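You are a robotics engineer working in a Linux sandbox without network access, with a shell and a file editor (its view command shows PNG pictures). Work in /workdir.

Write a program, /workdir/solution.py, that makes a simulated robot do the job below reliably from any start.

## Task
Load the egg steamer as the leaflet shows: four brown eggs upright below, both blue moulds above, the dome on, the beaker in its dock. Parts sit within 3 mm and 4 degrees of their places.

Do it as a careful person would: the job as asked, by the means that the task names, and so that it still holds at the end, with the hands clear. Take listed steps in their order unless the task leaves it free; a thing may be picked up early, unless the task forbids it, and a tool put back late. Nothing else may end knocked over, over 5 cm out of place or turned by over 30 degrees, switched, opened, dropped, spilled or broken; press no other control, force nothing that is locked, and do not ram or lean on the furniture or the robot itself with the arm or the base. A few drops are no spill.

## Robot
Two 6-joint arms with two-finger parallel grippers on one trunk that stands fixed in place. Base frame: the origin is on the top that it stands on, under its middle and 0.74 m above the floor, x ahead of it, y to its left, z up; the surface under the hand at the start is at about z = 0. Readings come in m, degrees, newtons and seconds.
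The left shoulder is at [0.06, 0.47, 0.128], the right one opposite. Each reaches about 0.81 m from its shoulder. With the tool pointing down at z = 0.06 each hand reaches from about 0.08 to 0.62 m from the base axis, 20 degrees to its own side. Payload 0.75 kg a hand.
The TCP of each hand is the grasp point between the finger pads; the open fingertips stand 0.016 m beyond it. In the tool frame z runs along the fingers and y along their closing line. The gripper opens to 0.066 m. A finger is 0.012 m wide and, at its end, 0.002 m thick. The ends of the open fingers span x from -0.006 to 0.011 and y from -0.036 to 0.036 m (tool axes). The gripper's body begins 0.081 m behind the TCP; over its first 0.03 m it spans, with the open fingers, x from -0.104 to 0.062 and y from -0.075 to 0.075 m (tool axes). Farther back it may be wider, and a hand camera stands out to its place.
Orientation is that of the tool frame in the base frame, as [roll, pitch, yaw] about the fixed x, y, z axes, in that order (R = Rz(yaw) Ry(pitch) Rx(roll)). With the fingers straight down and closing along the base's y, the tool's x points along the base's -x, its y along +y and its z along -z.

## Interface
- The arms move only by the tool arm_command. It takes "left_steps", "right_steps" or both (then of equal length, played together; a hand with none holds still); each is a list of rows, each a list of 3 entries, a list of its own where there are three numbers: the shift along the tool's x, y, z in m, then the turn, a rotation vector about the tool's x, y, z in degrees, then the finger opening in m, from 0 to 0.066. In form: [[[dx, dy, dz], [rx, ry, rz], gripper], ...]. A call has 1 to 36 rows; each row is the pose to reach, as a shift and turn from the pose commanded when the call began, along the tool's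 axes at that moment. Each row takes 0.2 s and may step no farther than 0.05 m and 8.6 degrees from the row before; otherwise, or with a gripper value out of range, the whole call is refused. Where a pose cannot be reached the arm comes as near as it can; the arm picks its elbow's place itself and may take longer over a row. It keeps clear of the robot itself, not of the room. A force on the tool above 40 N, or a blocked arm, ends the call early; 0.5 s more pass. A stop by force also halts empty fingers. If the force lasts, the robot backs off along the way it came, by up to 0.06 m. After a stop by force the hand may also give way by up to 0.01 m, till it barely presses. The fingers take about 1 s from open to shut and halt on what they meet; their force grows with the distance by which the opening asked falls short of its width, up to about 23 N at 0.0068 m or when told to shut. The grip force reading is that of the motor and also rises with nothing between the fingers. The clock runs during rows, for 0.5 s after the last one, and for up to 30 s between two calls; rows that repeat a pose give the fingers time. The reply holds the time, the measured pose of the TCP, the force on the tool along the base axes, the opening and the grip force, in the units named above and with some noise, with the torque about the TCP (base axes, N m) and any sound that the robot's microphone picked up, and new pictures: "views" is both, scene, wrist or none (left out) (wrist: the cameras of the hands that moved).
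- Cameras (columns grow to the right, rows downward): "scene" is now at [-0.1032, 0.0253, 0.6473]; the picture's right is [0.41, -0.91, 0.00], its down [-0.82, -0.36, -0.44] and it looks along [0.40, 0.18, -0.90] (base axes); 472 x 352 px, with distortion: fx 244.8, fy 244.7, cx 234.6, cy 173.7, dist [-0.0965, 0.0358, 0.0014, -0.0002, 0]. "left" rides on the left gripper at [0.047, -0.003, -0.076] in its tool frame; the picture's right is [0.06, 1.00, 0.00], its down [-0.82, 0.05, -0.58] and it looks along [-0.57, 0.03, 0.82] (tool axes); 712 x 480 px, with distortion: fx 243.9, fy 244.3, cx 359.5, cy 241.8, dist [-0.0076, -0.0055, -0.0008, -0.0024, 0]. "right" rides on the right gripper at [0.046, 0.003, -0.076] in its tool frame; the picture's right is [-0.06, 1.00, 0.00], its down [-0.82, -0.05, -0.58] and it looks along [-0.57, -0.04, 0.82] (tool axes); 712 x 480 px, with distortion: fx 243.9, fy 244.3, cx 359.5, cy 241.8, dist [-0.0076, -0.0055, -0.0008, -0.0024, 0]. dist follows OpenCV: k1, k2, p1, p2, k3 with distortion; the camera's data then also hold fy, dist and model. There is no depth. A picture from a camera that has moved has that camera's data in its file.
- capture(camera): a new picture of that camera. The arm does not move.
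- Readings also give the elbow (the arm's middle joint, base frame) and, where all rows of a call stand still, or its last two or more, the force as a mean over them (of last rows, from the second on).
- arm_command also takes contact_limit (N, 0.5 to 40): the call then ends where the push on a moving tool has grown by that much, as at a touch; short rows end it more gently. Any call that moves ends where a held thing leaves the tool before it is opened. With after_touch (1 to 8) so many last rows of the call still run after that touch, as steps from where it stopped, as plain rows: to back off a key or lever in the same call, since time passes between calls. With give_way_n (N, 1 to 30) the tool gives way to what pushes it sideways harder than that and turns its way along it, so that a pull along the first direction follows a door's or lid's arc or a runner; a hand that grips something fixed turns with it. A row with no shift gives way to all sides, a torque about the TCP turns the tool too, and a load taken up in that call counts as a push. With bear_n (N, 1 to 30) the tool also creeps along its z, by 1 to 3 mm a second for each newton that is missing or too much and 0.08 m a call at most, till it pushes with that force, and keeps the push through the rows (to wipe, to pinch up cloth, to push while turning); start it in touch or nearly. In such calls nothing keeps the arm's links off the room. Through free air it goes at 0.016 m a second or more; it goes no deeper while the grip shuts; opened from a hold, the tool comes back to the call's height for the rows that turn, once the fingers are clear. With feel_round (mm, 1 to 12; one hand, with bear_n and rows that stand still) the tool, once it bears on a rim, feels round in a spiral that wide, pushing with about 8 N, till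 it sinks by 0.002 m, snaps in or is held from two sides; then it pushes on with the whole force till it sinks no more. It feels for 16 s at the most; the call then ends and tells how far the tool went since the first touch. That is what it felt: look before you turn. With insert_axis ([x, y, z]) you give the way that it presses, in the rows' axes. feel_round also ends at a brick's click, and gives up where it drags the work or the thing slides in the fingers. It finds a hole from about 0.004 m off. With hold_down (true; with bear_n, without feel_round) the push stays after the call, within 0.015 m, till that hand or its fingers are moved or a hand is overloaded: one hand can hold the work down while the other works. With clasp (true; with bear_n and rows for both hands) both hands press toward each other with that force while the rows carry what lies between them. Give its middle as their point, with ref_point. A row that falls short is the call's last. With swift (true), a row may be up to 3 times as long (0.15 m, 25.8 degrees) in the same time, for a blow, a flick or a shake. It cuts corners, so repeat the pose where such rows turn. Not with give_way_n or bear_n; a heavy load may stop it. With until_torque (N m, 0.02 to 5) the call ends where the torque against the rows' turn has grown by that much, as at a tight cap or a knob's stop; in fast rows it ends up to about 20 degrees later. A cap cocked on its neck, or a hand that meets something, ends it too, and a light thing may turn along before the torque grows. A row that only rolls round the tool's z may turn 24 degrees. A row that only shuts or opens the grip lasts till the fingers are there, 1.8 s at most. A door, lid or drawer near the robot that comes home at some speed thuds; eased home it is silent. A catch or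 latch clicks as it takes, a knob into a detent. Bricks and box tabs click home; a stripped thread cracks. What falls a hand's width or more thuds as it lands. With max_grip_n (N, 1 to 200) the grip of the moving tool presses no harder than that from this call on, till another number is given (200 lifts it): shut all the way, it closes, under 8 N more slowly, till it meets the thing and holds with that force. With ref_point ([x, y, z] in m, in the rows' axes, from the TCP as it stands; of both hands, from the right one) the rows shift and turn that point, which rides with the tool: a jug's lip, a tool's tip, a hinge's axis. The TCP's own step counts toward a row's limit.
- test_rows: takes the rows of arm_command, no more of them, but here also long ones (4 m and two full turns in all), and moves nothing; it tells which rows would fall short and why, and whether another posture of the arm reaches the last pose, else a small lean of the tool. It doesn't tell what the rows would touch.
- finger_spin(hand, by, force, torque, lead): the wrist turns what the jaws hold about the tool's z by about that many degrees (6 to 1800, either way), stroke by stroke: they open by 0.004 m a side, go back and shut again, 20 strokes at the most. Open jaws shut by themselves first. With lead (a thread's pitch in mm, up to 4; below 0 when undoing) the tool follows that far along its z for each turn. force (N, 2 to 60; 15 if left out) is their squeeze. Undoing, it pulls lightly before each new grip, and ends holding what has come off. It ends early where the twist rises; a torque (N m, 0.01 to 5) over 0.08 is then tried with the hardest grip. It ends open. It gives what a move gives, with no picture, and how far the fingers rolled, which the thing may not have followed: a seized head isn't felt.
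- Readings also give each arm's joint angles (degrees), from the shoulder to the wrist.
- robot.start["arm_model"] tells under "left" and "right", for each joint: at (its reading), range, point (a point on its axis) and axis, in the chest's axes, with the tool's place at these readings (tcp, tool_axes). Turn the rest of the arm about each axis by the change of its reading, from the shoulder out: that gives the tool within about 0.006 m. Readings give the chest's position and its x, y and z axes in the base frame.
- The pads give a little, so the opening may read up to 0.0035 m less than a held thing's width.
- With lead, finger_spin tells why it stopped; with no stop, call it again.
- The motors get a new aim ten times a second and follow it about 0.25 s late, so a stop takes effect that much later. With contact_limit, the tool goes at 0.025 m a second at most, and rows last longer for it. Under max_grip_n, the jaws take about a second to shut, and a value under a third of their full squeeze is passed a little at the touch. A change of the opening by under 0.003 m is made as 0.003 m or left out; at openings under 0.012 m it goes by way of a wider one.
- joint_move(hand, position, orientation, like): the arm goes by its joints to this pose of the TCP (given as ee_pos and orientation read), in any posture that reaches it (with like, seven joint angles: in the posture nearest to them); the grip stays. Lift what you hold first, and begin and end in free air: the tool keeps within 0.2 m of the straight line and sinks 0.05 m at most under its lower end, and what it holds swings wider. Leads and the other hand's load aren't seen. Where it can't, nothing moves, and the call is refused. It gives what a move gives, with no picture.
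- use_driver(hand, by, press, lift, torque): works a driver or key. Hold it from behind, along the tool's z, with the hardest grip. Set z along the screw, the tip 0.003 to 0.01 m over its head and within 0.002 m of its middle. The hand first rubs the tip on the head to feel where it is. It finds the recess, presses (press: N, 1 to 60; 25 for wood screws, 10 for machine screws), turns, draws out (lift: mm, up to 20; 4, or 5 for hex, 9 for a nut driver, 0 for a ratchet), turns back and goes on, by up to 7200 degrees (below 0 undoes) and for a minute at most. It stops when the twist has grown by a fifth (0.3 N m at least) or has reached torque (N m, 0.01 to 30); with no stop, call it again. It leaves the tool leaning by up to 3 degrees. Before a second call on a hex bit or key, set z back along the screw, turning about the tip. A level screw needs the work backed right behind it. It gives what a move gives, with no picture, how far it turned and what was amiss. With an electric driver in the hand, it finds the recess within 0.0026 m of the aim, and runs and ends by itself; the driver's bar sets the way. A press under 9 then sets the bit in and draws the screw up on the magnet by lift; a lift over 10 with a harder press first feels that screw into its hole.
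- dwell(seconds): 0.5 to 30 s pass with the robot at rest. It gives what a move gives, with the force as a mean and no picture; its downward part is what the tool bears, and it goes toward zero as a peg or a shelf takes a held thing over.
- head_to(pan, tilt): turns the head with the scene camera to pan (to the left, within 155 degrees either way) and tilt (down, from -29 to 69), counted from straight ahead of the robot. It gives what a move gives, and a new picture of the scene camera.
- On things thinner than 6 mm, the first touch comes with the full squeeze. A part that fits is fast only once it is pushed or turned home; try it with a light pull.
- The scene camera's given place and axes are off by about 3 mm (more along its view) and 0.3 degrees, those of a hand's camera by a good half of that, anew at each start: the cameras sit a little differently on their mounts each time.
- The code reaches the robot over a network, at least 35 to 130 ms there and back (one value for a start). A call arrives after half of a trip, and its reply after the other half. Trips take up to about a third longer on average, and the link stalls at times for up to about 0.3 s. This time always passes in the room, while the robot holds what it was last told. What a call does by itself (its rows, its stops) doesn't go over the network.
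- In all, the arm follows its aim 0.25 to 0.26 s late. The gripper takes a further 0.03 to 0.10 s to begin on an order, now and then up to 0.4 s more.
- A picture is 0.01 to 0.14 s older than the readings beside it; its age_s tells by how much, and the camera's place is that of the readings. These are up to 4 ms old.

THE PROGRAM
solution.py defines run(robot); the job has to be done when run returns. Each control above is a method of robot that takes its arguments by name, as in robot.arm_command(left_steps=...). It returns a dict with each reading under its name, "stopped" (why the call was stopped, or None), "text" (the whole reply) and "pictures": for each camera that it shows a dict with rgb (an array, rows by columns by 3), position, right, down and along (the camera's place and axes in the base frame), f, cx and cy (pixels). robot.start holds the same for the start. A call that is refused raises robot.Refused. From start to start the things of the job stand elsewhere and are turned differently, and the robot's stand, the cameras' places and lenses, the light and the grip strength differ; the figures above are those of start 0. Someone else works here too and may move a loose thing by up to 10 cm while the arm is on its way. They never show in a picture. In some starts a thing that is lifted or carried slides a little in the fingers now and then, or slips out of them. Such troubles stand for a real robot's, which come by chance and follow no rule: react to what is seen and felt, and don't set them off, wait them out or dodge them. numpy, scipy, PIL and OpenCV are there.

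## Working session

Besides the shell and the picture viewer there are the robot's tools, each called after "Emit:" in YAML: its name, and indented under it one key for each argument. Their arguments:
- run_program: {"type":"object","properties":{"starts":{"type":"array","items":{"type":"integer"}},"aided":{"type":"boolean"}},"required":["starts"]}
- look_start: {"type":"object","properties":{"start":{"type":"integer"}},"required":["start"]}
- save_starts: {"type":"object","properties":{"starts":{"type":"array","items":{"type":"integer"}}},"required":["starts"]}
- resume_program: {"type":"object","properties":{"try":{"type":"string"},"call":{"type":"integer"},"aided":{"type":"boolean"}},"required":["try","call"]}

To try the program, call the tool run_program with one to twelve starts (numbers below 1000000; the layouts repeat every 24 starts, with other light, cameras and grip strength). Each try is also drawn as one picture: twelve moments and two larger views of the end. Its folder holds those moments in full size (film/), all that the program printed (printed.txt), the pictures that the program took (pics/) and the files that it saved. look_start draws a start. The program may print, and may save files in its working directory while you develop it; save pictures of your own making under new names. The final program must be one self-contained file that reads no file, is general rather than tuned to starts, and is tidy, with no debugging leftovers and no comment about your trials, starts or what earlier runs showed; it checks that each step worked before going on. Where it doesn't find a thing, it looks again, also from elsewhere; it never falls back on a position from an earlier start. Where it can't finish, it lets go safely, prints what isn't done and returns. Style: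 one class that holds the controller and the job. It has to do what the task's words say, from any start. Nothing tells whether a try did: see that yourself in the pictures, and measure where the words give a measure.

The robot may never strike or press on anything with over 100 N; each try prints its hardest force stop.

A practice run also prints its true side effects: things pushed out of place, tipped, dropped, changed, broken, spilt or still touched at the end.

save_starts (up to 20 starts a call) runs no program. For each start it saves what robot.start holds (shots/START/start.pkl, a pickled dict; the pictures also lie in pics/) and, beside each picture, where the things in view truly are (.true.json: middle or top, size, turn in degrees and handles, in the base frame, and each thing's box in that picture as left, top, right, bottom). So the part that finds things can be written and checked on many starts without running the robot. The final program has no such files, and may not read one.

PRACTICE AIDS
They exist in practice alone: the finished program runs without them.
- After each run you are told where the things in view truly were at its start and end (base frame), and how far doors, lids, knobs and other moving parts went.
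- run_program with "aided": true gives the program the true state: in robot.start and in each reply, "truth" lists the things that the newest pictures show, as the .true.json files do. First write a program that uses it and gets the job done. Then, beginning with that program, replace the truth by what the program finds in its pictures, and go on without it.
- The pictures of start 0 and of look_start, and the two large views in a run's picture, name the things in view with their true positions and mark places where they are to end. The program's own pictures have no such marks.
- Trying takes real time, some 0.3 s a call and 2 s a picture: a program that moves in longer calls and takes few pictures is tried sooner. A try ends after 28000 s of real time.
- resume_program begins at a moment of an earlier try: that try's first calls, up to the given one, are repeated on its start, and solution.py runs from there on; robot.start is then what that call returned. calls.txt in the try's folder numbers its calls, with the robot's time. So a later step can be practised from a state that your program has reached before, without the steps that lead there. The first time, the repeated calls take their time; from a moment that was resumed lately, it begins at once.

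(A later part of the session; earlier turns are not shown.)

```bash
cd /workdir; ls; wc -l dev/src/*; cat dev/build.sh; cat dev/src/p4_job.py
```

```text
dev
pics
runs
shots
solution.py
start0
tools
v
   207 dev/src/p1_geometry.py
   256 dev/src/p2_shapes.py
   270 dev/src/p3_vision.py
   735 dev/src/p4_job.py
   402 dev/src/p5_job.py
  1870 total
#!/bin/sh
# dev/sol.py = clean program; solution.py = with dev logging unless "final"
cd /workdir; cat dev/src/p*.py > dev/sol.py
if [ "$1" = final ]; then cp dev/sol.py solution.py; else cat dev/sol.py dev/devlog.py > solution.py; fi
# ---------------------------------------------------------------------------- the job's figures

# Errors of an arm: joint offsets, sag for each N m, the camera's mount; then their deviations.
OFFSET, SAG, MOUNT, ARM_ERRORS = slice(0, 6), slice(6, 12), slice(12, 18), 18
ARM_DOUBT = np.r_[np.array([1.2, 1.2, 1.2, 2, 2, 2, 0.01, 0.1, 0.15, 0.6, 0.6, 0.6]) * DEG,
                  np.full(3, 1.3 * MM), np.full(3, 0.2 * DEG)]
SCENE = slice(2 * ARM_ERRORS, 2 * ARM_ERRORS + 6)
SCENE_DOUBT = np.r_[3 * MM, 3 * MM, 5 * MM, np.full(3, 0.35 * DEG)]

# How far the joints' aims lead their readings: for each N m of weight, for friction, and for friction with each N m.
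LAG = np.array([[0, 0.1, 0.1, 0.3, 0.3, 0.3], [0.16, 0.28, 0.18, 0.17, 0.19, 0.13], [0, 0.04, 0.04, 0.04, 0.04, 0]]) * DEG
LAG_DOUBT = np.r_[np.zeros(6), 0.35 * LAG.ravel()]

ROW_SHIFT, GENTLE_SHIFT, ROW_TURN = 0.035, 0.022, 7 * DEG
WIDE_OPEN, LEAST_OPEN, FULL_GRIP = 0.066, 0.0122, 200
GOOD_MATCH, POOR_MATCH = 0.6, 0.4
LANDMARKS = ("base", "rack", "tier", "holder")
ROUNDS = 18
RELAY_EFFORT, NARROW_EFFORT, REGRASP_EFFORT, DROP_EFFORT = 4.5, 2.0, 1.8, 0.05 / MM
# A thing that leans more than this has toppled. It may also be taken at these angles to its axis.
TOPPLED, TOPPLED_PITCHES = 30 * DEG, np.outer((1, -1), np.arange(40, 101, 10)).ravel() * DEG
TOUCH, TOUCH_FORCE = 2.2 * MM, 3.0
WALL_GAP, SAFE_FALL = 0.018, 0.048
SLIDE, ASIDE = 3.5 * MM, np.array([(0, 0), (0, 0), (1, 1), (-1, -1), (1, -1), (-1, 1)]) * 1.2 * MM

# What is looked for, in this order: how many there are, and the least score that counts as a find.
SOUGHT = {"leaflet": (1, 0.25), "base": (1, 0.33), "holder": (1, 0.25), "rack": (1, 0.27), "dome": (1, 0.42),
          "tier": (1, 0.3), "pan": (1, 0.36), "egg": (4, 0.33), "mould": (2, 0.35), "beaker": (1, 0.2)}


def on_table(pose):
    return bool(pose[Z, 3] < 4 * MM)


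def is_delicate(thing):
    """Whether there is a thing, and one that may topple or break in a fall."""
    return bool(thing and thing.model.toppled)


def middle_of(thing):
    return (thing.pose @ thing.model.middle)[:3, 3]


def about_middle(thing, pose, covariance):
    """The doubt of a thing at this pose, from one given along the base's axes at its middle."""
    return seen_from(inverse(frame((pose @ thing.model.middle)[:3, 3])) @ pose, covariance)


def slanted(thing, angle):
    """A held thing's pose, swung about its middle toward the line of the fingers."""
    pivot, axis = frame(middle_of(thing)), unit(np.cross(thing.pose[:3, Z], (0, 0, -1)))
    return pivot @ pose_of(np.r_[0, 0, 0, angle * axis]) @ inverse(pivot) @ thing.pose


def goal_at(pose, seat=None, drop=0.0, slant=0.0):
    """Where a part is let go. Each new grasp takes about 50 degrees off a slant."""
    effort = DROP_EFFORT * drop + slant + REGRASP_EFFORT * np.ceil(slant / (50 * DEG))
    return Record(pose=raised(pose, drop), seat=seat, drop=drop, slant=slant, effort=effort)


def easiest(ways):
    return min(ways, key=lambda way: way.effort)


def grip(height, depth, width, slack, force, pitches, tilt=1.5, press=2.5, sway=2.0):
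    """How a part is held: at what height, how far beyond the TCP, its width there, the slack of the open fingers,
    the squeeze (N) and the hand's pitches; how far it may lean in its seat, how far it is pressed beyond it,
    and how far it tends to tip in the fingers."""
    opening, narrow = np.clip((width + slack / np.array([1, 2.2])) * MM, LEAST_OPEN, WIDE_OPEN).tolist()
    return Record(point=np.array([0, 0, height * MM]), depth=depth * MM, width=width * MM, force=force, press=press * MM,
                  opening=opening, narrow=narrow, release=(width + slack / 3) * MM, pitches=np.array(pitches) * DEG, sway=sway,
                  limits=np.array([3.2 * MM, 2.8 * MM, tilt * DEG, 3.5 * DEG]))


GRIPS = {
    "pan": grip(15, 11.5, 2.7, 10, FULL_GRIP, (0,), tilt=2.5),
    "rack": grip(43, 5, 16, 20, FULL_GRIP, (0, 10, 20, 30, -10, -20)),
    "egg": grip(30, 9, 43, 19, 13, (0, 12, 24, 36, -12, -24), tilt=2.8, press=1, sway=0.6),
    "tier": grip(78, 4, 13, 20, FULL_GRIP, (0, 10, 20, 30, 40, -10)),
    "mould": grip(27, 6, 48, 17, 6, (0, 12, 24, 36, -12, -24), tilt=3.5),
    "dome": grip(59, 7, 28, 20, FULL_GRIP, (0, 10, 20, 30, -10, -20)),
    "beaker": grip(54, 9, 35.5, 20, 8, (0, 10, 20, 30, 40, 50, -10, -20, -30, -40), tilt=4),
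}


def step(kind, host, places, height, entry, drops=(0,), slants=()):
    """A part goes to one of these places on its host, which guides it from the entry's height on.

    Where the hand has no room to follow it all the way down, it slides the last bit, one of the drops, by itself.
    A part that has toppled may first be rested there at one of the slants, and then be taken anew.
    """
    return Record(kind=kind, host=host, seats=frame([(x * MM, y * MM, height * MM) for x, y in places]),
                  entry=entry * MM, drops=np.array(drops) * MM, slants=np.array(slants) * DEG)


STEPS = [step("pan", "base", [(0, 0)], 28.3, 22, drops=[15]), step("rack", "base", [(0, 0)], 50.4, 10),
         step("egg", "rack", RACK_HOLES, -12.3, 8, slants=[30, 45, 60, 75]), step("tier", "base", [(0, 0)], 54.4, 7),
         step("mould", "tier", TIER_RINGS, 55.8, 5, slants=[30]), step("dome", "tier", [(0, 0)], 55.8, 7),
         step("beaker", "base", [DOCK], 8, 20, drops=[0, 6, 12])]


# ---------------------------------------------------------------------------- controller and job

class SteamerLoader:
    """A step that goes wrong raises RuntimeError; the job then looks round and tries it afresh."""

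    def __init__(self, robot):
        self.robot = robot
        self.errors = np.zeros(SCENE.stop)
        self.doubt = np.diag(np.r_[ARM_DOUBT, ARM_DOUBT, SCENE_DOUBT] ** 2)
        self.things = []
        self.overview = None
        self.tries, self.random = 0, np.random.default_rng(0)
        self.arms = [self.new_arm(name, index) for index, name in enumerate(("left", "right"))]
        self.note(robot.start)
        for arm in self.arms:
            self.forget_aim(arm)
            arm.mount = inverse(arm.read_pose) @ camera_as_read(robot.start["pictures"][arm.name])
        for kind, (count, _) in SOUGHT.items():
            for _ in range(count):
                self.add_thing(kind)
        self.base = next(thing for thing in self.things if thing.kind == "base")
        self.table_edge = self.arms[0].links.shoulder[Y] + TURRET[0, 2]

    def new_arm(self, name, index):
        links = links_of(self.robot.start["arm_model"][name], np.array(self.robot.start["chest position"]))
        return Record(name=name, links=links, slot=slice(index * ARM_ERRORS, (index + 1) * ARM_ERRORS), joints=None,
                      held=None, calibrated=False, opening=WIDE_OPEN, squeeze=FULL_GRIP, lag=LAG, lag_doubt=np.diag(LAG_DOUBT ** 2),
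                      rest=frame(links.shoulder * [0, 1, 0] + (0.25, 0, 0.27)) @ pointing(0))

    # ------------------------------------------------------------------------ what is known

    def note(self, reply):
        """Take in the readings of a reply. The farther a joint turns, the less its old offset holds."""
        for arm in self.arms:
            if arm.name + "_ee_pos" in reply:
                rotation = Rotation.from_euler("xyz", reply[arm.name + "_orientation"], degrees=True).as_matrix()
                arm.read_pose = frame(reply[arm.name + "_ee_pos"], rotation)
                arm.gap, arm.force = reply[arm.name + "_finger_gap"], reply[arm.name + "_force"]
                joints = joints_for(arm.links, arm.read_pose)
                if arm.joints is not None:
                    index = np.arange(6) + arm.slot.start
                    self.doubt[index, index] += (0.1 * DEG) ** 2 * abs(joints - arm.joints)
                arm.joints = joints
        return reply

    def load(self, arm):
        return arm.held.model.mass if arm.held else 0.0

    def tool_pose(self, arm, joints=None, errors=None):
        """Where the tool truly is at these readings."""
        joints = arm.joints if joints is None else joints
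        errors = (self.errors if errors is None else errors)[..., arm.slot]
        torques = weight_torques(arm.links, joints, self.load(arm))
        return chain(arm.links, joints + errors[..., OFFSET] + errors[..., SAG] * torques).tool

    def readings_for(self, arm, poses):
        """The joint readings at which the tool truly has these poses."""
        aims = poses
        for _ in range(3):
            aims = aims @ inverse(self.tool_pose(arm, joints_for(arm.links, aims))) @ poses
        return joints_for(arm.links, aims)

    def camera_pose(self, view, errors=None):
        errors = self.errors if errors is None else errors
        if view.arm is None:
            return view.as_read @ pose_of(errors[..., SCENE])
        return self.tool_pose(view.arm, view.joints, errors) @ view.arm.mount @ pose_of(errors[..., view.arm.slot][..., MOUNT])

    def place_of(self, thing, errors=None):
        return self.tool_pose(thing.holder, errors=errors) @ thing.pose if thing.holder else thing.pose

    def of_kind(self, kind):
        return [thing for thing in self.things if thing.kind == kind and not thing.lost]

    def add_thing(self, kind):
        slot = slice(len(self.doubt), len(self.doubt) + 6)
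        self.doubt = np.pad(self.doubt, (0, 6))
        self.things.append(Record(kind=kind, model=SHAPES[kind], slot=slot, pose=frame((9, 9, 0)), holder=None, seat=None,
                                  lost=True, fresh=True, votes=0, doubtful=False, sought=False, misfits=0, misses=[]))

    def riders(self, thing):
        """The parts that go along when this thing is moved."""
        return [other for other in self.things if thing is self.base and other.seat is not None]

    def lose(self, thing):
        """A seated part counts as lost together with the base, and is found again with it."""
        thing = thing if thing.seat is None else self.base
        for other in [thing] + self.riders(thing):
            other.lost, other.sought = True, False

    def assume(self, thing, pose, doubt):
        """Forget what was known of a thing's pose and begin again from this one."""
        thing.pose, thing.lost = pose, False
        self.doubt[thing.slot] = self.doubt[:, thing.slot] = 0
        self.doubt[thing.slot, thing.slot] = doubt

    # ------------------------------------------------------------------------ looking

    def look(self, arm=None):
        """A new view from a hand's camera or the scene camera, with the robot's own bodies masked."""
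        name = arm.name if arm else "scene"
        picture = self.robot.capture(camera=name)["pictures"][name]
        view = view_of(picture)
        view.arm, view.as_read = arm, camera_as_read(picture)
        if arm:
            view.joints = arm.joints = joints_for(arm.links, view.as_read @ inverse(arm.mount))
        into_camera = inverse(self.camera_pose(view))
        for other in self.arms:
            bodies = [moved(self.tool_pose(other), points) for points in hand_bodies(other.gap)]
            if other is arm:
                bodies = bodies[:2]
            else:
                limbs = chain(other.links, other.joints)
                cube = grid((-0.03, 0.03), (-0.03, 0.03), (-0.03, 0.03))
                bodies += [np.vstack([limbs.elbow + cube, end + cube]) for end in (limbs.wrist, other.links.shoulder)]
            mask_bodies(view, [moved(into_camera, points) for points in bodies], 7 if arm else 2)
        return view

    def blockers(self, thing, pose, eye):
        """The other things that may stand between an eye and a thing at this pose."""
        found = []
        for other in self.things:
            if other is not thing and not other.lost:
                place = self.place_of(other)
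                sight, offset = eye - pose[:3, 3], place[:3, 3] - pose[:3, 3]
                aside = length(offset - np.clip(offset @ sight / (sight @ sight), 0, 1) * sight)
                if aside < thing.model.radius + other.model.radius + other.model.height:
                    found.append((inverse(place) @ pose, other.model.blocks))
        return found + [(inverse(other.pose) @ thing.pose, other.model.blocks) for other in self.riders(thing) if other.lost]

    def relation(self, view, thing):
        """A thing's pose in the camera's frame, and how it changes with all that the filter keeps."""
        errors = self.errors + NUDGE * np.vstack([np.zeros(len(self.errors)), np.eye(len(self.errors))])
        poses = inverse(self.camera_pose(view, errors)) @ self.place_of(thing, errors)
        slopes = np.zeros((6, len(self.doubt)))
        slopes[:, :len(self.errors)] = twist_of(inverse(poses[0]) @ poses[1:]).T / NUDGE
        slopes[:, thing.slot] = np.eye(6)
        return poses[0], slopes

    def fit(self, view, thing, slack=0.0, hints=()):
        """Fit a thing to a view, allowing for the filter's doubt and this much more."""
        guess, slopes = self.relation(view, thing)
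        camera, place = self.camera_pose(view), self.place_of(thing)
        doubt = slopes @ self.doubt @ slopes.T + fit_bias(view, thing.model, guess) + slack
        sway = np.sqrt(np.trace(doubt[:3, :3]) + np.trace(doubt[3:, 3:]) * thing.model.radius ** 2)
        wide = sway * view.focal[0] / length(guess[:3, 3]) > 2.5
        fit = best_fit(view, thing.model, guess, doubt, self.blockers(thing, place, camera[:3, 3]), wide, hints)
        if fit:
            fit.slack = slack
        return fit

    def absorb(self, view, thing, fit):
        """Update the filter with a fit."""
        self.doubt[thing.slot, thing.slot] += fit.slack
        noise = np.eye(len(fit.pulls)) + fit.slopes @ fit_bias(view, thing.model, fit.pose) @ fit.slopes.T
        errors, poses = self.errors, [other.pose for other in self.things]
        change = np.zeros(len(self.doubt))
        for _ in range(2):
            guess, slopes = self.relation(view, thing)
            slopes = fit.slopes @ slopes
            surprise = fit.pulls - fit.slopes @ twist_of(inverse(fit.pose) @ guess) + slopes @ change
            gain = np.linalg.solve(slopes @ self.doubt @ slopes.T + noise, slopes @ self.doubt).T
            change = gain @ surprise
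            self.errors = errors + change[:len(errors)]
            for other, pose in zip(self.things, poses):
                other.pose = pose @ pose_of(change[other.slot])
        kept = np.eye(len(self.doubt)) - gain @ slopes
        self.doubt = kept @ self.doubt @ kept.T + gain @ noise @ gain.T
< truncated lines 290-521 >
...es)
        span = length(poses[..., :3, 3] - arm.links.hand * poses[..., :3, Z] - arm.links.shoulder)
        within = (joints > arm.links.limits[:, 0] + 7 * DEG) & (joints < arm.links.limits[:, 1] - 7 * DEG)
        return within.all(-1) & (span < REACH + MM) & (joints[..., 4] > 14 * DEG) & (abs(joints[..., 3]) < 100 * DEG)

    def feasible(self, arm, path):
        return within_reach(arm.links, path, self.table_edge - 0.042)

    def clearance(self, arm, poses, gap, apart=(), cargo=False):
        """The least room round the hand, the arm and, with cargo, the held thing at each of these tool poses."""
        points, extra = hand_points(gap)
        if cargo and arm.held:
            skin = moved(arm.held.pose, arm.held.model.skin)
            points, extra = np.vstack([points, skin]), np.r_[extra, np.zeros(len(skin))]
        limbs = chain(arm.links, joints_for(arm.links, poses))
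        forearm = limbs.wrist[:, None] + np.linspace(0, 1, 9)[:, None] * (limbs.elbow - limbs.wrist)[:, None]
        crook = limbs.crook[:, None] + np.array([[-0.03], [0.03]]) * limbs.axes[1][:, None]
        points, extra = np.concatenate([moved(poses, points), forearm, crook], 1), np.r_[extra, np.full(9, 0.04), 0.025, 0.025]
        obstacles = [(np.eye(4), MAST)] + [(frame(other.links.shoulder * [1, 1, 0]), TURRET) for other in self.arms]
        obstacles += [(thing.pose, thing.model.blocks) for thing in self.things
                      if not thing.lost and not thing.holder and not any(thing is other for other in apart)]
        room = np.minimum(np.minimum(points[..., Z], self.table_edge + WALL_GAP - points[..., Y]), 0.03 + extra)
        for pose, blocks in obstacles:
            local = moved(inverse(pose), points)
            low = np.c_[blocks[:, :2] - blocks[:, 2:4], blocks[:, 5]].min(0)
            high = np.c_[blocks[:, :2] + blocks[:, 2:4], blocks[:, 6]].max(0)
            near = length(local - np.clip(local, low, high)) < room
            room[near] = np.minimum(room[near], distance_from(blocks, local[near]))
        return (room - extra).min(-1)

    def whim(self, count=None):
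        """Chance costs that grow with the failed tries, so that a choice that failed isn't made over and over."""
        return 0.3 * max(self.tries - 1, 0) * self.random.random(count)

    def effort(self, arm, poses, gap, apart=(), rise=0.03):
        """How awkward it is to work at each of these tool poses and to come down to it; infinite if it can't be done."""
        flat = poses.reshape(-1, 4, 4)
        efforts = np.full(len(flat), np.inf)
        able = self.reachable(arm, flat) & self.reachable(arm, raised(flat, rise)) & (flat[:, Z, Z] < -0.45)
        if able.any():
            room = np.minimum(self.clearance(arm, flat[able], gap, apart), self.clearance(arm, raised(flat[able], rise), gap, apart))
            joints = joints_for(arm.links, flat[able])
            span = length(chain(arm.links, joints).wrist - arm.links.shoulder)
            efforts[able] = (np.where(room > 1.5 * MM, 2 * np.maximum(1 - room / 0.012, 0) ** 2, np.inf)
                             + np.maximum(span - 0.54, 0) / 0.04 + np.maximum(30 * DEG - joints[:, 4], 0) / (15 * DEG)
                             + 0.15 * joints[:, 5] ** 2 + 0.5 * joints[:, 3] ** 2 + 1.25 * (np.pi - lean(flat[able])) ** 2
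                             + self.whim(len(joints)))
        return efforts.reshape(poses.shape[:-2])

    def fall_risk(self, arm, poses):
        """What it would cost if a delicate part slipped from the fingers at each of these tool poses."""
        if not is_delicate(arm.held):
            return np.zeros(len(poses))
        spots = (poses @ arm.held.pose @ arm.held.model.middle)[:, :3, 3]
        floor = np.zeros(len(spots))
        for thing in self.things:
            if not thing.lost and not thing.holder:
                under = block_distances(thing.model.blocks, moved(inverse(thing.pose), spots)[:, None]) < 0
                floor = np.maximum(floor, (under * (thing.pose[Z, 3] + thing.model.blocks[:, 6])).max(-1))
        return np.clip((spots[:, Z] - arm.held.model.height / 2 - floor - SAFE_FALL) / 0.02, 0, 1)

    def paths(self, arm, start, goal):
        """Ways from one tool pose to another: up, across and down, the lowest and most direct first."""
        swing = heading(goal @ inverse(start))
        options = itertools.product((0, 0.02, 0.04, 0.07, 0.11, 0.16), (0, 0.04, -0.04, 0.09, -0.09, 0.16, -0.16), (True, False))
        for extra, bulge, level in sorted(options, key=lambda option: option[0] + 0.7 * abs(option[1])):
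            heights = extra + (np.full(2, max(start[Z, 3], goal[Z, 3])) if level else np.r_[start[Z, 3], goal[Z, 3]])
            up, down = (upward(end, height - end[Z, 3]) for end, height in zip((start, goal), heights))
            for turn in (swing, swing - np.sign(swing) * 2 * np.pi)[:1 + (abs(swing) > 45 * DEG)]:
                yield self.feasible(arm, np.concatenate([up, arc(up[-1], down[-1], turn, (bulge, bulge)), down[::-1]]))

    def low_paths(self, arm, start, goal, spare):
        """Ways for a delicate part that rise only where they have no room to spare, the least risky first."""
        turn = heading(goal @ inverse(start))
        roll = np.diff(joints_for(arm.links, arc(start, goal, turn, (0, 0)))[:, 5])
        turn -= np.sign(turn) * 2 * np.pi * (abs(roll).max() > np.pi)
        run, ways = length((goal - start)[:2, 3]), []
        shares = (0, 0.3, -0.3, 0.65, -0.65) if run > 0.08 else (0,)
        for bulges in grid(shares, shares) * min(run, 0.3):
            across = self.feasible(arm, arc(start, goal, turn, bulges))
            across[:, Z, 3] = min(start[Z, 3], goal[Z, 3]) + 0.01 * (run > 0.08)
            across[[0, -1], Z, 3] = start[Z, 3], goal[Z, 3]
            tight = np.ones(len(across), bool)
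            while tight.any() and across[:, Z, 3].max() < max(start[Z, 3], goal[Z, 3]) + 0.06:
                tight[tight] = spare(across[tight])[1] < MM
                across[tight, Z, 3] += 0.008
            if not tight.any():
                apart = length(across[:, None, :2, 3] - across[:, :2, 3])
                across[:, Z, 3] = (across[:, Z, 3] - 1.5 * apart).max(1)
                up, down = (upward(end, top - end[Z, 3]) for end, top in ((start, across[0, Z, 3]), (goal, across[-1, Z, 3])))
                path = self.feasible(arm, np.concatenate([up, across, down[::-1]]))
                ways.append((length(np.diff(path[:, :3, 3], axis=0)) @ (1 + 8 * self.fall_risk(arm, path[1:])), path))
        return [path for _, path in sorted(ways, key=lambda way: way[0])]

    def route(self, arm, goal):
        """A path to the goal with room all the way, or else the best one that is nowhere tighter than at its ends."""
        start = self.tool_pose(arm)
        gap = max(arm.gap, arm.opening)
        ends = self.clearance(arm, np.stack([start, goal]), gap, cargo=True)

        def spare(poses):
            """The room at these poses, and how much more that is than is wanted there."""
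            room = self.clearance(arm, poses, gap, cargo=True)
            from_ends = length(poses[:, None, :3, 3] - [start[:3, 3], goal[:3, 3]])
            return room, room - np.minimum((ends - 2 * MM + 0.25 * np.maximum(from_ends - 0.02, 0)).min(1), 0.02)

        best, all_known = (-0.02, None), not any(thing.lost and thing.kind != "leaflet" for thing in self.things)
        low = self.low_paths(arm, start, goal, spare) if is_delicate(arm.held) and all_known else []
        for path in itertools.chain(low, self.paths(arm, start, goal)):
            joints = joints_for(arm.links, path)
            margins = np.minimum(joints - arm.links.limits[:, 0], arm.links.limits[:, 1] - joints)
            if margins.min() < 2 * DEG or abs(np.diff(joints, axis=0)).max() > 35 * DEG:
                continue
            for stride in (6, 1):
                room, surplus = np.min(spare(path[::stride]), 1)
                if surplus <= best[0] or room < min(ends.min() - 3 * MM, 5 * MM):
                    break
            else:
                best = surplus, path
                if surplus > 0:
                    break
        if best[1] is None:
            raise RuntimeError(f"no clear way for the {arm.name} hand")
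        return best[1]

    # ------------------------------------------------------------------------ moving

    def lag_terms(self, arm, joints, side):
        """What the joints' lag grows with. Side is the way that each joint last turned, or 0."""
        torques = weight_torques(arm.links, joints, self.load(arm))
        return np.stack([-torques, side, side * abs(torques)])

    def forget_aim(self, arm):
        """The commanded pose isn't read, so it is guessed at the start and after a stop."""
        arm.aim = chain(arm.links, arm.joints + (arm.lag * self.lag_terms(arm, arm.joints, np.zeros(6))).sum(0)).tool
        arm.lag_doubt[:6, :6] += seen_from(inverse(arm.aim), spread(4, 0.7))

    def learn_lag(self, arm, side):
        """Correct the commanded pose and the lag by how far the joints that turned ended behind their aims."""
        aims = joints_for(arm.links, NUDGES @ arm.aim)
        response = (aims[1:] - aims[0]).T / NUDGE
        terms = self.lag_terms(arm, arm.joints, side)
        scatter = seen_from(inverse(arm.aim), spread(0.6, 0.15))
        arm.lag_doubt[:6, :6] += 0.05 * scatter
        slopes = np.hstack([-response, *map(np.diag, terms)])
        noise = response @ scatter @ response.T + np.diag(np.where(side, 0.08 * DEG, 0.6 * DEG) ** 2)
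        surprise = aims[0] - arm.joints - (arm.lag * terms).sum(0)
        strain = surprise @ np.linalg.solve(slopes @ arm.lag_doubt @ slopes.T + noise, surprise)
        arm.lag_doubt[:6, :6] += 0.5 * max(strain - 15, 0) * scatter
        gain = np.linalg.solve(slopes @ arm.lag_doubt @ slopes.T + noise, slopes @ arm.lag_doubt).T
        change = gain @ surprise
        arm.aim, arm.lag = pose_of(change[:6]) @ arm.aim, arm.lag + change[6:].reshape(LAG.shape)
        arm.lag_doubt -= gain @ slopes @ arm.lag_doubt
        arm.lag_doubt[:6, :6] += 0.3 * np.outer(change[:6], change[:6])

    def command(self, arm, aims):
        """Send these commanded tool poses as rows, in calls that each turn the tool by less than half a turn."""
        while aims:
            twists = itertools.takewhile(lambda twist: length(twist[3:]) < 170 * DEG, twist_of(inverse(arm.aim) @ aims[:36]))
            rows = [[twist[:3].tolist(), (twist[3:] / DEG).tolist(), arm.opening] for twist in twists]
            reply = self.note(self.robot.arm_command(**{arm.name + "_steps": rows}, views="none", max_grip_n=arm.squeeze))
            arm.aim, aims = aims[len(rows) - 1], aims[len(rows):]
            if reply["stopped"]:
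                self.forget_aim(arm)
                raise RuntimeError(f"the {arm.name} arm was stopped: {reply['stopped']}")

    def follow(self, arm, path, pace=ROW_SHIFT, free=True):
        """Lead the tool along true poses, aiming ahead of the joints by their lag. In free air, learn that lag."""
        joints = np.vstack([arm.joints, self.readings_for(arm, np.array(path))])
        tools = chain(arm.links, joints).tool
        steps = twist_of(inverse(tools[:-1]) @ tools[1:])
        run = np.r_[0, np.cumsum(np.maximum(length(steps[:, :3]) / pace, length(steps[:, 3:]) / ROW_TURN) + 1e-6)]
        shares = np.linspace(0, 1, 2 + int(1.4 * run[-1]))[1:]
        shares -= 0.4 * np.sin(2 * np.pi * shares) / (2 * np.pi)
        aims, reached, turned, side = [arm.aim], arm.joints, arm.joints, np.zeros(6)
        for here in np.stack([np.interp(shares * run[-1], run, column) for column in joints.T], -1):
            turning = abs(here - reached) > 0.06 * DEG
            turned = np.where(turning & (side * (here - reached) < 0), reached, turned)
            side, reached = np.where(turning, np.sign(here - reached), side), np.where(turning, here, reached)
            aim = chain(arm.links, here + (arm.lag * self.lag_terms(arm, here, side)).sum(0)).tool
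            twist = twist_of(inverse(aims[-1]) @ aim)
            count = 1 + int(max(length(twist[:3]) / 0.048, length(twist[3:]) / (8.3 * DEG)))
            aims += list(aims[-1] @ pose_of(np.arange(1, count + 1)[:, None] / count * twist))
        self.command(arm, aims[1:] + aims[-1:])
        if free:
            self.learn_lag(arm, side * (side * (arm.joints - turned) > (1.2 if pace >= GENTLE_SHIFT else 0.2) * DEG))

    def travel(self, arm, goal):
        self.follow(arm, self.route(arm, goal), GENTLE_SHIFT if is_delicate(arm.held) else ROW_SHIFT)

    def glide(self, arm, goal, pace=0.012, free=True):
        """Go straight to a pose near by."""
        start = self.tool_pose(arm)
        twist = twist_of(inverse(start) @ goal)
        if length(twist[:3]) > 0.07 or length(twist[3:]) > 25 * DEG:
            raise RuntimeError(f"the {arm.name} hand is too far from its goal")
        self.follow(arm, start @ pose_of(np.linspace(0, 1, 2 + int(length(twist[:3]) / 0.01))[1:, None] * twist), pace, free)

    def settle(self, arm, goal, tolerance, point=np.eye(4)):
        """Go to a pose near by, and correct till a point that rides with the tool is within the tolerance sideways."""
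        for _ in range(3):
            self.glide(arm, goal)
            miss = twist_of(inverse(goal @ point) @ self.tool_pose(arm) @ point)
            shift = (goal @ point)[:3, :3] @ miss[:3]
            if length(shift[:2]) < tolerance and abs(shift[Z]) < 2 * tolerance and length(miss[3:]) < tolerance / 0.07:
                return

    def touch_down(self, arm, goal):
        """Lower the tool to the goal in short stages, but stop at a touch. Tells how far above the goal it ended."""
        while True:
            left = max(self.tool_pose(arm)[Z, 3] - goal[Z, 3] - 5.5 * MM, 0.0)
            left *= left > 1.5 * MM
            self.glide(arm, raised(goal, left), 0.004, free=False)
            short = self.tool_pose(arm)[Z, 3] - goal[Z, 3]
            if not left or short - left > TOUCH * (1 if arm.force[Z] > TOUCH_FORCE else 2.3):
                return short

    def feel_round(self, arm):
        """Let the arm feel in a small spiral for the seat on whose rim the held part rests."""
        rows, down = [[[0, 0, 0], [0, 0, 0], arm.opening]] * 3, -self.tool_pose(arm)[Z, :3]
        self.note(self.robot.arm_command(**{arm.name + "_steps": rows}, views="none", bear_n=4, feel_round=5, insert_axis=down.tolist()))
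        self.forget_aim(arm)

    def rise(self, arm, height):
        """Go straight up, as far as the arm reaches."""
        self.follow(arm, self.feasible(arm, upward(self.tool_pose(arm), height)), 0.015)

    def set_fingers(self, arm, opening, squeeze=FULL_GRIP):
        arm.opening, arm.squeeze = float(min(opening, WIDE_OPEN)), squeeze
        self.command(arm, [arm.aim] * 3)

    def park(self, arm):
        if length(self.tool_pose(arm)[:3, 3] - arm.rest[:3, 3]) > 0.05:
            self.travel(arm, arm.rest)
```

```bash
cd /workdir; cat dev/src/p5_job.py
```

```text
    # ------------------------------------------------------------------------ choosing

    def grasps(self, kind, pitches):
        """Tool poses in a part's frame from which it can be held, by pitch and by yaw."""
        hold = GRIPS[kind]
        if kind == "pan":
            walls = [frame(about(Z, side * np.pi / 2) @ (0, (PAN[1 - side % 2] * MM - hold.width / 2), hold.point[Z]))
                     @ pointing(side * np.pi / 2 + flip) for side in range(4) for flip in (0, np.pi)]
            return np.array([walls]) @ frame((0, 0, -hold.depth))
        yaws = np.arange(0, 360, 15) * DEG
        return frame(hold.point) @ pointing(yaws, pitches[:, None]) @ frame((0, 0, -hold.depth))

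    def host_of(self, task):
        for thing in self.of_kind(task.host):
            return thing
        raise RuntimeError(f"the {task.host} isn't found")

    def free_seats(self, task, thing):
        """The poses of a step's seats that no other part is in, by their numbers."""
        others = [middle_of(other) for other in self.of_kind(task.kind) if other is not thing and not other.holder]
        return {index: pose for index, pose in enumerate(self.host_of(task).pose @ task.seats)
                if all(length((pose @ thing.model.middle)[:3, 3] - other) > 0.03 for other in others)}

    def goals(self, task, thing, start):
        """Where a part taken from this pose may be let go: over which seat, how far above it and at what slant."""
        slants = task.slants[task.slants < lean(start) - 20 * DEG]
        ends = [(drop, 0.0) for drop in task.drops] + [(min(slant / DEG, 55) * 0.09 * MM, slant) for slant in slants]
        return [goal_at(pose, index, *end) for index, pose in self.free_seats(task, thing).items() for end in ends]

    def best_grasp(self, arm, thing, start, goals):
        """The easiest way for this hand to take a thing from a pose to one of the goals: its effort, grasp and opening."""
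        hold = GRIPS[thing.kind]
        pitches = np.r_[hold.pitches, TOPPLED_PITCHES] if lean(start) > TOPPLED else hold.pitches
        grasps = self.grasps(thing.kind, pitches)
        picks = start @ grasps
        for opening, extra in ((hold.opening, 0), (hold.narrow, NARROW_EFFORT)):
            total = self.effort(arm, picks, opening, [thing]) + np.where(abs(picks[..., Z, Y]) < 0.25, extra, np.inf)
            useful = np.isfinite(total).any(1)
            if useful.any():
                break
        if goals and useful.any():
            pitches, grasps, total = pitches[useful], grasps[useful], total[useful]
            turns = spin(np.array([0, np.pi] if thing.model.period else [0]))[:, None, None]
            placing = np.min([self.effort(arm, goal.pose @ turns @ self.grasps(thing.kind, pitches - np.sign(pitches) * goal.slant),
                                          hold.opening if goal.slant else hold.release, [thing]) + goal.effort
                              for goal in goals], (0, 1))
            total += placing if thing.model.period else placing.min(1, keepdims=True)
        best = np.unravel_index(total.argmin(), total.shape)
        return Record(effort=total[best] + (not arm.calibrated), grasp=grasps[best], opening=opening, arm=arm, thing=thing, goals=goals)

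    def direct_way(self, task, thing, start):
        return easiest(self.best_grasp(arm, thing, start, self.goals(task, thing, start)) for arm in self.arms)

    def relay_spots(self, task, thing, arm):
        """The few spots within this arm's reach from which a thing is most easily taken on to its seat."""
        spots = [spot for spot in self.bare_spots(thing) if length(spot[:3, 3] - arm.links.shoulder) < REACH + 0.03]
        spots.sort(key=lambda spot: max(length(spot[:3, 3] - other.links.shoulder) for other in self.arms))
        goals = [goal_at(spot) for spot in spots[:6]]
        for goal in goals:
            goal.effort = self.direct_way(task, thing, goal.pose).effort + RELAY_EFFORT / 2
        return sorted((goal for goal in goals if np.isfinite(goal.effort)), key=lambda goal: goal.effort)

    def choose(self, task):
        """Which part to take next, with which hand and how: straight to its seat, or to a spot from which that can be done.

        Parts that sit badly or have toppled come first, while there is the most room for them.
        """
        loose = [thing for thing in self.of_kind(task.kind) if thing.seat is None]
        if not loose:
            raise RuntimeError(f"no {task.kind} is found")
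        ways = [self.direct_way(task, thing, thing.pose) for thing in loose]
        amiss = [way for way in ways if not on_table(way.thing.pose) and np.isfinite(way.effort)]
        if amiss:
            return easiest(amiss)
        if easiest(ways).effort > RELAY_EFFORT:
            for thing, arm in itertools.product(loose, self.arms):
                if np.isfinite(self.best_grasp(arm, thing, thing.pose, []).effort):
                    ways += [self.best_grasp(arm, thing, thing.pose, [spot]) for spot in self.relay_spots(task, thing, arm)[:3]]
        if np.isinf(easiest(ways).effort):
            raise RuntimeError(f"there is no way to bring the {task.kind} to its place")
        return easiest(ways)

    def best_placing(self, arm, goal, any_turn=False):
        """The easiest way to bring the held thing to a goal: its effort, and the tool's pose."""
        thing, hold = arm.held, GRIPS[arm.held.kind]
        turns = spin(np.array([0, np.pi]) if thing.model.period and not any_turn else np.arange(0, 360, 7.5) * DEG)
        tools = goal.pose @ turns @ inverse(slanted(thing, goal.slant))
        efforts = self.effort(arm, tools, hold.opening if goal.slant else hold.release) + goal.effort
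        return Record(effort=efforts.min(), goal=goal, tool=tools[efforts.argmin()])

    def vantage(self, arm, thing, near):
        """A pose about the one given from which the hand's camera sees the thing well, if there is one."""
        view = self.blank_view(arm)
        steps = (-0.16, -0.1, -0.05, 0, 0.05, 0.1, 0.16)
        shifts = grid(steps, steps, (0.005, 0.03, 0.06, 0.1)[not is_delicate(arm.held):])
        poses = frame(shifts) @ near
        able = self.reachable(arm, poses)
        able[able] = self.clearance(arm, poses[able], arm.opening, cargo=True) > 0.015
        others = [other for other in self.things if other is not thing and not other.lost
                  and (other is arm.held or length(self.place_of(other)[:2, 3] - thing.pose[:2, 3]) < 0.15)]
        best = -np.inf, None
        costs = 12 * length(shifts[able]) + 8 * self.fall_risk(arm, poses[able])
        for cost, pose in sorted(zip(costs, poses[able]), key=lambda entry: entry[0])[:70]:
            blockers = [(inverse(pose @ other.pose if other is arm.held else other.pose) @ thing.pose, other.model.blocks)
                        for other in others]
            relative = inverse(pose @ arm.mount) @ thing.pose
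            points, ways, _ = visible_edges(view, thing.model, relative, blockers)
            if len(points) >= 30:
                slopes = edge_normals(view, relative, points, ways)[2] * np.repeat([MM, DEG], 3)
                off_centre = 1 - unit(moved(relative, points).mean(0))[Z]
                score = np.linalg.slogdet(slopes.T @ slopes + np.eye(6))[1] - cost - 16 * off_centre - 2 * self.whim()
                best = max(best, (score, pose), key=lambda entry: entry[0])
        return best[1]

    def side_look(self, arm, thing):
        """The tool's pose swung a quarter turn round a thing, to the side where that is easier."""
        pivot = frame(middle_of(thing))
        poses = pivot @ spin(np.array([-90, 90]) * DEG) @ inverse(pivot) @ self.tool_pose(arm)
        costs = abs(joints_for(arm.links, poses)[:, 5]) + 3 * ~self.reachable(arm, poses)
        return raised(poses[costs.argmin()], -0.04)

    def blank_view(self, arm):
        """What a hand's camera would have in sight, for choosing where to look from."""
        view = view_of(self.robot.start["pictures"][arm.name])
        mask_bodies(view, [moved(inverse(arm.mount), points) for points in hand_bodies(arm.opening or arm.gap)[:2]], 12)
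        return view

    # ------------------------------------------------------------------------ taking and putting

    def inspect(self, arm, thing, near):
        """Go where the hand's camera sees a thing well, and measure it; failing such a place, use the scene camera."""
        vantage = self.vantage(arm, thing, near)
        if vantage is None:
            seen = self.measure(self.look(), thing)
        else:
            self.travel(arm, vantage)
            seen = self.study(arm, thing, strict=True)[0]
        self.confirm(thing, seen)

    def confirm(self, thing, seen):
        if seen is False:
            thing.misses.append(thing.pose[:3, 3])
            self.lose(thing)
            raise RuntimeError(f"the {thing.kind} isn't where it was")

    def calibrate(self, arm):
        """See a large thing near by from three sides, which tells the errors of the arm's readings."""
        marks = [thing for thing in self.things if thing.kind in ("base", "holder") and not thing.lost]
        if marks:
            mark = min(marks, key=lambda thing: length(thing.pose[:3, 3] - arm.links.shoulder) - 0.15 * (thing.kind == "base"))
            for yaw, pitch in ((0, 0), (-70, -15), (50, -15)):
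                offset = mark.pose[:3, 3] - arm.links.shoulder
                top = max(other.pose[Z, 3] + other.model.height for other in [mark] + self.riders(mark))
                spot = mark.pose[:3, 3] - unit(offset * [1, 1, 0]) * max(length(offset) - 0.45, 0) + (0, 0, max(top, 0.06) + 0.01)
                self.inspect(arm, mark, frame(spot) @ pointing(np.arctan2(offset[Y], offset[X]) + yaw * DEG, pitch * DEG))
        arm.calibrated = True

    def holds(self, arm, thing):
        width = GRIPS[thing.kind].width
        return arm.opening == 0 and abs(arm.gap - width) < max(1.6 * MM, 0.2 * width)

    def approach(self, way):
        """Look at a thing from close by, choose the grasp anew, and look again from just above it."""
        arm, thing = way.arm, way.thing
        arm.opening, arm.squeeze = way.opening, FULL_GRIP
        self.inspect(arm, thing, raised(thing.pose @ way.grasp, 0.015))
        way = self.best_grasp(arm, thing, thing.pose, way.goals)
        if np.isinf(way.effort):
            raise RuntimeError(f"the {thing.kind} can't be taken as planned")
        arm.opening, planned = way.opening, thing.pose @ way.grasp
        self.travel(arm, self.feasible(arm, raised(planned, 0.04)[None])[0])
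        self.confirm(thing, self.study(arm, thing, strict=True)[0])
        change = twist_of(inverse(planned) @ thing.pose @ way.grasp)
        if length(change[:3]) > 6 * MM or length(change[3:]) > 8 * DEG:
            raise RuntimeError(f"the {thing.kind} has moved")
        return way.grasp

    def take(self, way):
        arm, thing, hold = way.arm, way.thing, GRIPS[way.thing.kind]
        grasp = self.approach(way)
        self.settle(arm, thing.pose @ grasp, 1.2 * MM)
        self.set_fingers(arm, 0, hold.force)
        if not self.holds(arm, thing):
            raise RuntimeError(f"the fingers shut to {arm.gap:.4f} m on the {thing.kind}")
        pose = inverse(self.tool_pose(arm)) @ thing.pose
        pose[Y, 3] -= (pose @ grasp)[Y, 3]
        arm.held, thing.holder, thing.taken_from = thing, arm, thing.pose
        thing.doubtful = thing.fresh = False
        self.assume(thing, pose, seen_from(pose, spread(1.1, 1.5, 0.7, hold.sway)))
        self.rise(arm, 0.03)
        self.check_hold(arm)

    def check_hold(self, arm, host=None):
        """See how the held thing sits in the fingers. Tells whether its host, if given, seems to be in place."""
        thing = arm.held
        self.doubt[thing.slot, thing.slot] += seen_from(thing.pose, spread(0.3, 0.4 * GRIPS[thing.kind].sway))
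        *there, held = self.study(arm, *filter(None, [host, thing]))
        if held is False or not self.holds(arm, thing):
            thing.doubtful = True
            raise RuntimeError(f"the {thing.kind} isn't in the fingers as it was")
        return there != [False]

    def let_go(self, arm, drop=0.0):
        thing = arm.held
        self.set_fingers(arm, max(GRIPS[thing.kind].release, LEAST_OPEN))
        pose = raised(self.place_of(thing), -drop)
        thing.holder = arm.held = None
        self.assume(thing, pose, about_middle(thing, pose, spread(2, 2, 1.5, 4) + spread(3, 15, 3, 20) * min(lean(pose), 1) ** 2))
        self.rise(arm, 0.045)
        arm.opening = WIDE_OPEN

    def misfit(self, thing, seat):
        """How far a thing is from sitting at this pose: sideways, in height, and in tilt and turn.

        Its height is the least sure in a picture, and it can't well be too low, so that counts for less.
        """
        pose = inverse(seat) @ self.place_of(thing)
        shift = (pose @ thing.model.middle - thing.model.middle)[:3, 3]
        turn = wrapped(heading(pose), thing.model.period) if thing.model.period else 0.0
        return np.array([length(shift[:2]), max(shift[Z], -0.4 * shift[Z]), lean(pose), abs(turn)])

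    def limits_of(self, thing):
        """The misfit that is allowed. It grows a little each time that the part had to be taken again."""
        return GRIPS[thing.kind].limits * (1 + 0.1 * thing.misfits)

    def insert(self, arm, task, placing):
        """Lower the held part into its seat.

        If it catches on the rim and leans, it is slid toward its low side; if it rests level there, the arm feels round.
        """
        thing, host, hold, goal = arm.held, self.host_of(task), GRIPS[task.kind], placing.goal

        def seat():
            pose = host.pose @ task.seats[goal.seat]
            turn = heading(inverse(pose) @ placing.tool @ slanted(thing, goal.slant))
            return pose @ spin(turn - wrapped(turn, thing.model.period) if thing.model.period else turn)

        def tool_at(height, aside=(0, 0)):
            return frame((*aside, height)) @ seat() @ inverse(slanted(thing, goal.slant))

        for _ in range(2):
            self.inspect(arm, host, tool_at(task.entry))
            self.travel(arm, tool_at(task.entry + 0.015))
            if self.check_hold(arm, host):
                break
        for aside in ASIDE:
            self.settle(arm, tool_at(task.entry + 3 * MM, aside), 1.0 * MM, thing.pose)
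            for helps_left in (2, 1, 0):
                short = self.touch_down(arm, tool_at(goal.drop - hold.press, aside))
                self.check_hold(arm, host)
                misfit = self.misfit(thing, raised(seat(), goal.drop and goal.drop - hold.press))
                if goal.slant or short < hold.press + 2.5 * MM and (misfit < self.limits_of(thing)).all():
                    return
                low_side = (self.place_of(thing) - seat())[:2, Z]
                if helps_left and not thing.model.nod and length(low_side) > 1.5 * DEG:
                    self.glide(arm, frame((*SLIDE * unit(low_side), -MM)) @ self.tool_pose(arm), 0.002, free=False)
                elif helps_left == 2 and hold.force == FULL_GRIP and not goal.drop:
                    self.feel_round(arm)
                else:
                    break
                self.check_hold(arm, host)
                aside = np.clip((self.place_of(thing) - seat())[:2, 3], -2.5 * MM, 2.5 * MM)
            self.glide(arm, tool_at(task.entry + 0.012))
            self.check_hold(arm, host)
        thing.doubtful = True
        raise RuntimeError(f"the {thing.kind} doesn't go in")

    def put_in(self, arm, task, placing):
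        thing = arm.held
        self.insert(arm, task, placing)
        self.let_go(arm, 0.0 if placing.goal.slant else placing.goal.drop)
        if not self.sits_well(arm, task, thing, self.tool_pose(arm) @ frame((0, 0, 0.03))) and not placing.goal.slant:
            thing.misfits += 1
            raise RuntimeError(f"the {thing.kind} doesn't sit well")

    def sits_well(self, arm, task, thing, near):
        """Look whether a part sits in one of its seats, and note that. An egg's lean only shows from two sides."""
        self.inspect(arm, thing, near)
        if thing.model.nod:
            self.inspect(arm, thing, self.side_look(arm, thing))
        for index, pose in self.free_seats(task, thing).items():
            if (self.misfit(thing, pose) < self.limits_of(thing)).all():
                thing.seat, thing.on_base = index, inverse(self.base.pose) @ thing.pose
        return thing.seat is not None

    def set_down(self, arm, spots):
        """Stand the held thing on the table, at the first of the spots that will do."""
        thing = arm.held
        placings = [self.best_placing(arm, goal_at(spot), thing.doubtful) for spot in spots]
        placing = min(placings, key=lambda placing: max(placing.effort, RELAY_EFFORT), default=None)
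        if placing is None or np.isinf(placing.effort):
            raise RuntimeError(f"there is no room to set the {thing.kind} down")
        self.travel(arm, raised(placing.tool, 0.025))
        spot = placing.tool @ thing.pose
        self.study(arm, thing)
        self.settle(arm, raised(spot @ inverse(thing.pose), 0.02 if thing.doubtful else 0.005), 1.5 * MM)
        self.touch_down(arm, raised(spot @ inverse(thing.pose), -0.02 if thing.doubtful else -GRIPS[thing.kind].press))
        self.let_go(arm)
        self.assume(thing, spot, spread(4, 5, 0.1, 0.1))
        thing.fresh, thing.votes = True, 0

    def spots_near(self, arm):
        """Where the held thing could go: back where it came from, or to a bare spot, the nearest first."""
        thing = arm.held
        spots = sorted(self.bare_spots(thing), key=lambda spot: length(spot[:3, 3] - self.tool_pose(arm)[:3, 3]))
        return [thing.taken_from] * on_table(thing.taken_from) + spots

    def deliver(self, arm, task):
        """Put the held part in, or else where it can be taken better."""
        thing = arm.held
        placing = easiest(self.best_placing(arm, goal) for goal in self.goals(task, thing, thing.taken_from))
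        if thing.doubtful:
            self.set_down(arm, self.spots_near(arm))
        elif np.isfinite(placing.effort):
            self.put_in(arm, task, placing)
        else:
            self.set_down(arm, [spot.pose for spot in self.relay_spots(task, thing, arm)] + self.spots_near(arm))

    # ------------------------------------------------------------------------ the job

    def steps_left(self):
        return [task for task in STEPS
                if sum(thing.kind == task.kind and thing.seat is not None for thing in self.things) < len(task.seats)]

    def make_ready(self, arm):
        for other in self.arms:
            if other is not arm:
                self.park(other)
        if not arm.calibrated:
            self.calibrate(arm)

    def work_on(self, task):
        """Bring one part of a step nearer to its seat."""
        self.look_round(("base", task.kind))
        for thing in self.of_kind(task.kind):
            if thing.fresh and not on_table(thing.pose):
                near = raised(frame(middle_of(thing)), thing.model.height / 2) @ pointing(0)
                arm = min(self.arms, key=lambda arm: length(near[:3, 3] - arm.links.shoulder) + 0.1 * (not arm.calibrated))
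                self.make_ready(arm)
                if self.sits_well(arm, task, thing, near):
                    return
        if not any(arm.held for arm in self.arms):
            way = self.choose(task)
            self.make_ready(way.arm)
            self.take(way)
        self.deliver(next(arm for arm in self.arms if arm.held), task)

    def back_off(self):
        """After a trouble: note what has left the fingers, open empty hands, and lift low hands clear.

        After some troubles in a row, all things are sought afresh.
        """
        for arm in self.arms:
            thing = arm.held
            if thing and not self.holds(arm, thing):
                thing.pose, thing.lost = self.place_of(thing), True
                thing.holder = arm.held = None
            if not arm.held and arm.opening == 0:
                self.set_fingers(arm, arm.gap + 0.014)
            if self.clearance(arm, self.tool_pose(arm)[None], arm.gap, cargo=True)[0] < 0.02:
                self.rise(arm, 0.045)
        for thing in self.things:
            if self.tries % 4 == 3 and not thing.holder:
                self.lose(thing)

    def attempt(self, action, *arguments):
        try:
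            action(*arguments)
            return True
        except (RuntimeError, ValueError, self.robot.Refused) as trouble:
            print(f"Trouble: {trouble}")
            return False

    def clear_view(self):
        for arm in reversed(self.arms):
            if self.tool_pose(arm)[Z, 3] < arm.rest[Z, 3] - 0.01:
                self.rise(arm, arm.rest[Z, 3] - self.tool_pose(arm)[Z, 3])
            self.park(arm)

    def finish(self, arm):
        if arm.held:
            self.set_down(arm, self.spots_near(arm))
        self.park(arm)

    def run(self):
        self.attempt(self.clear_view)
        seated = rounds = 0
        while self.steps_left() and rounds < ROUNDS:
            rounds += 1
            if not self.attempt(self.work_on, self.steps_left()[0]):
                self.tries += 1
                self.attempt(self.back_off)
            if sum(thing.seat is not None for thing in self.things) > seated:
                seated, rounds, self.tries = seated + 1, 0, 0
        for arm in self.arms:
            self.attempt(self.finish, arm)
        left = [task.kind for task in self.steps_left()]
        print(f"Not done: {', '.join(left)}." if left else "The steamer is loaded.")


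def run(robot):
    SteamerLoader(robot).run()
```

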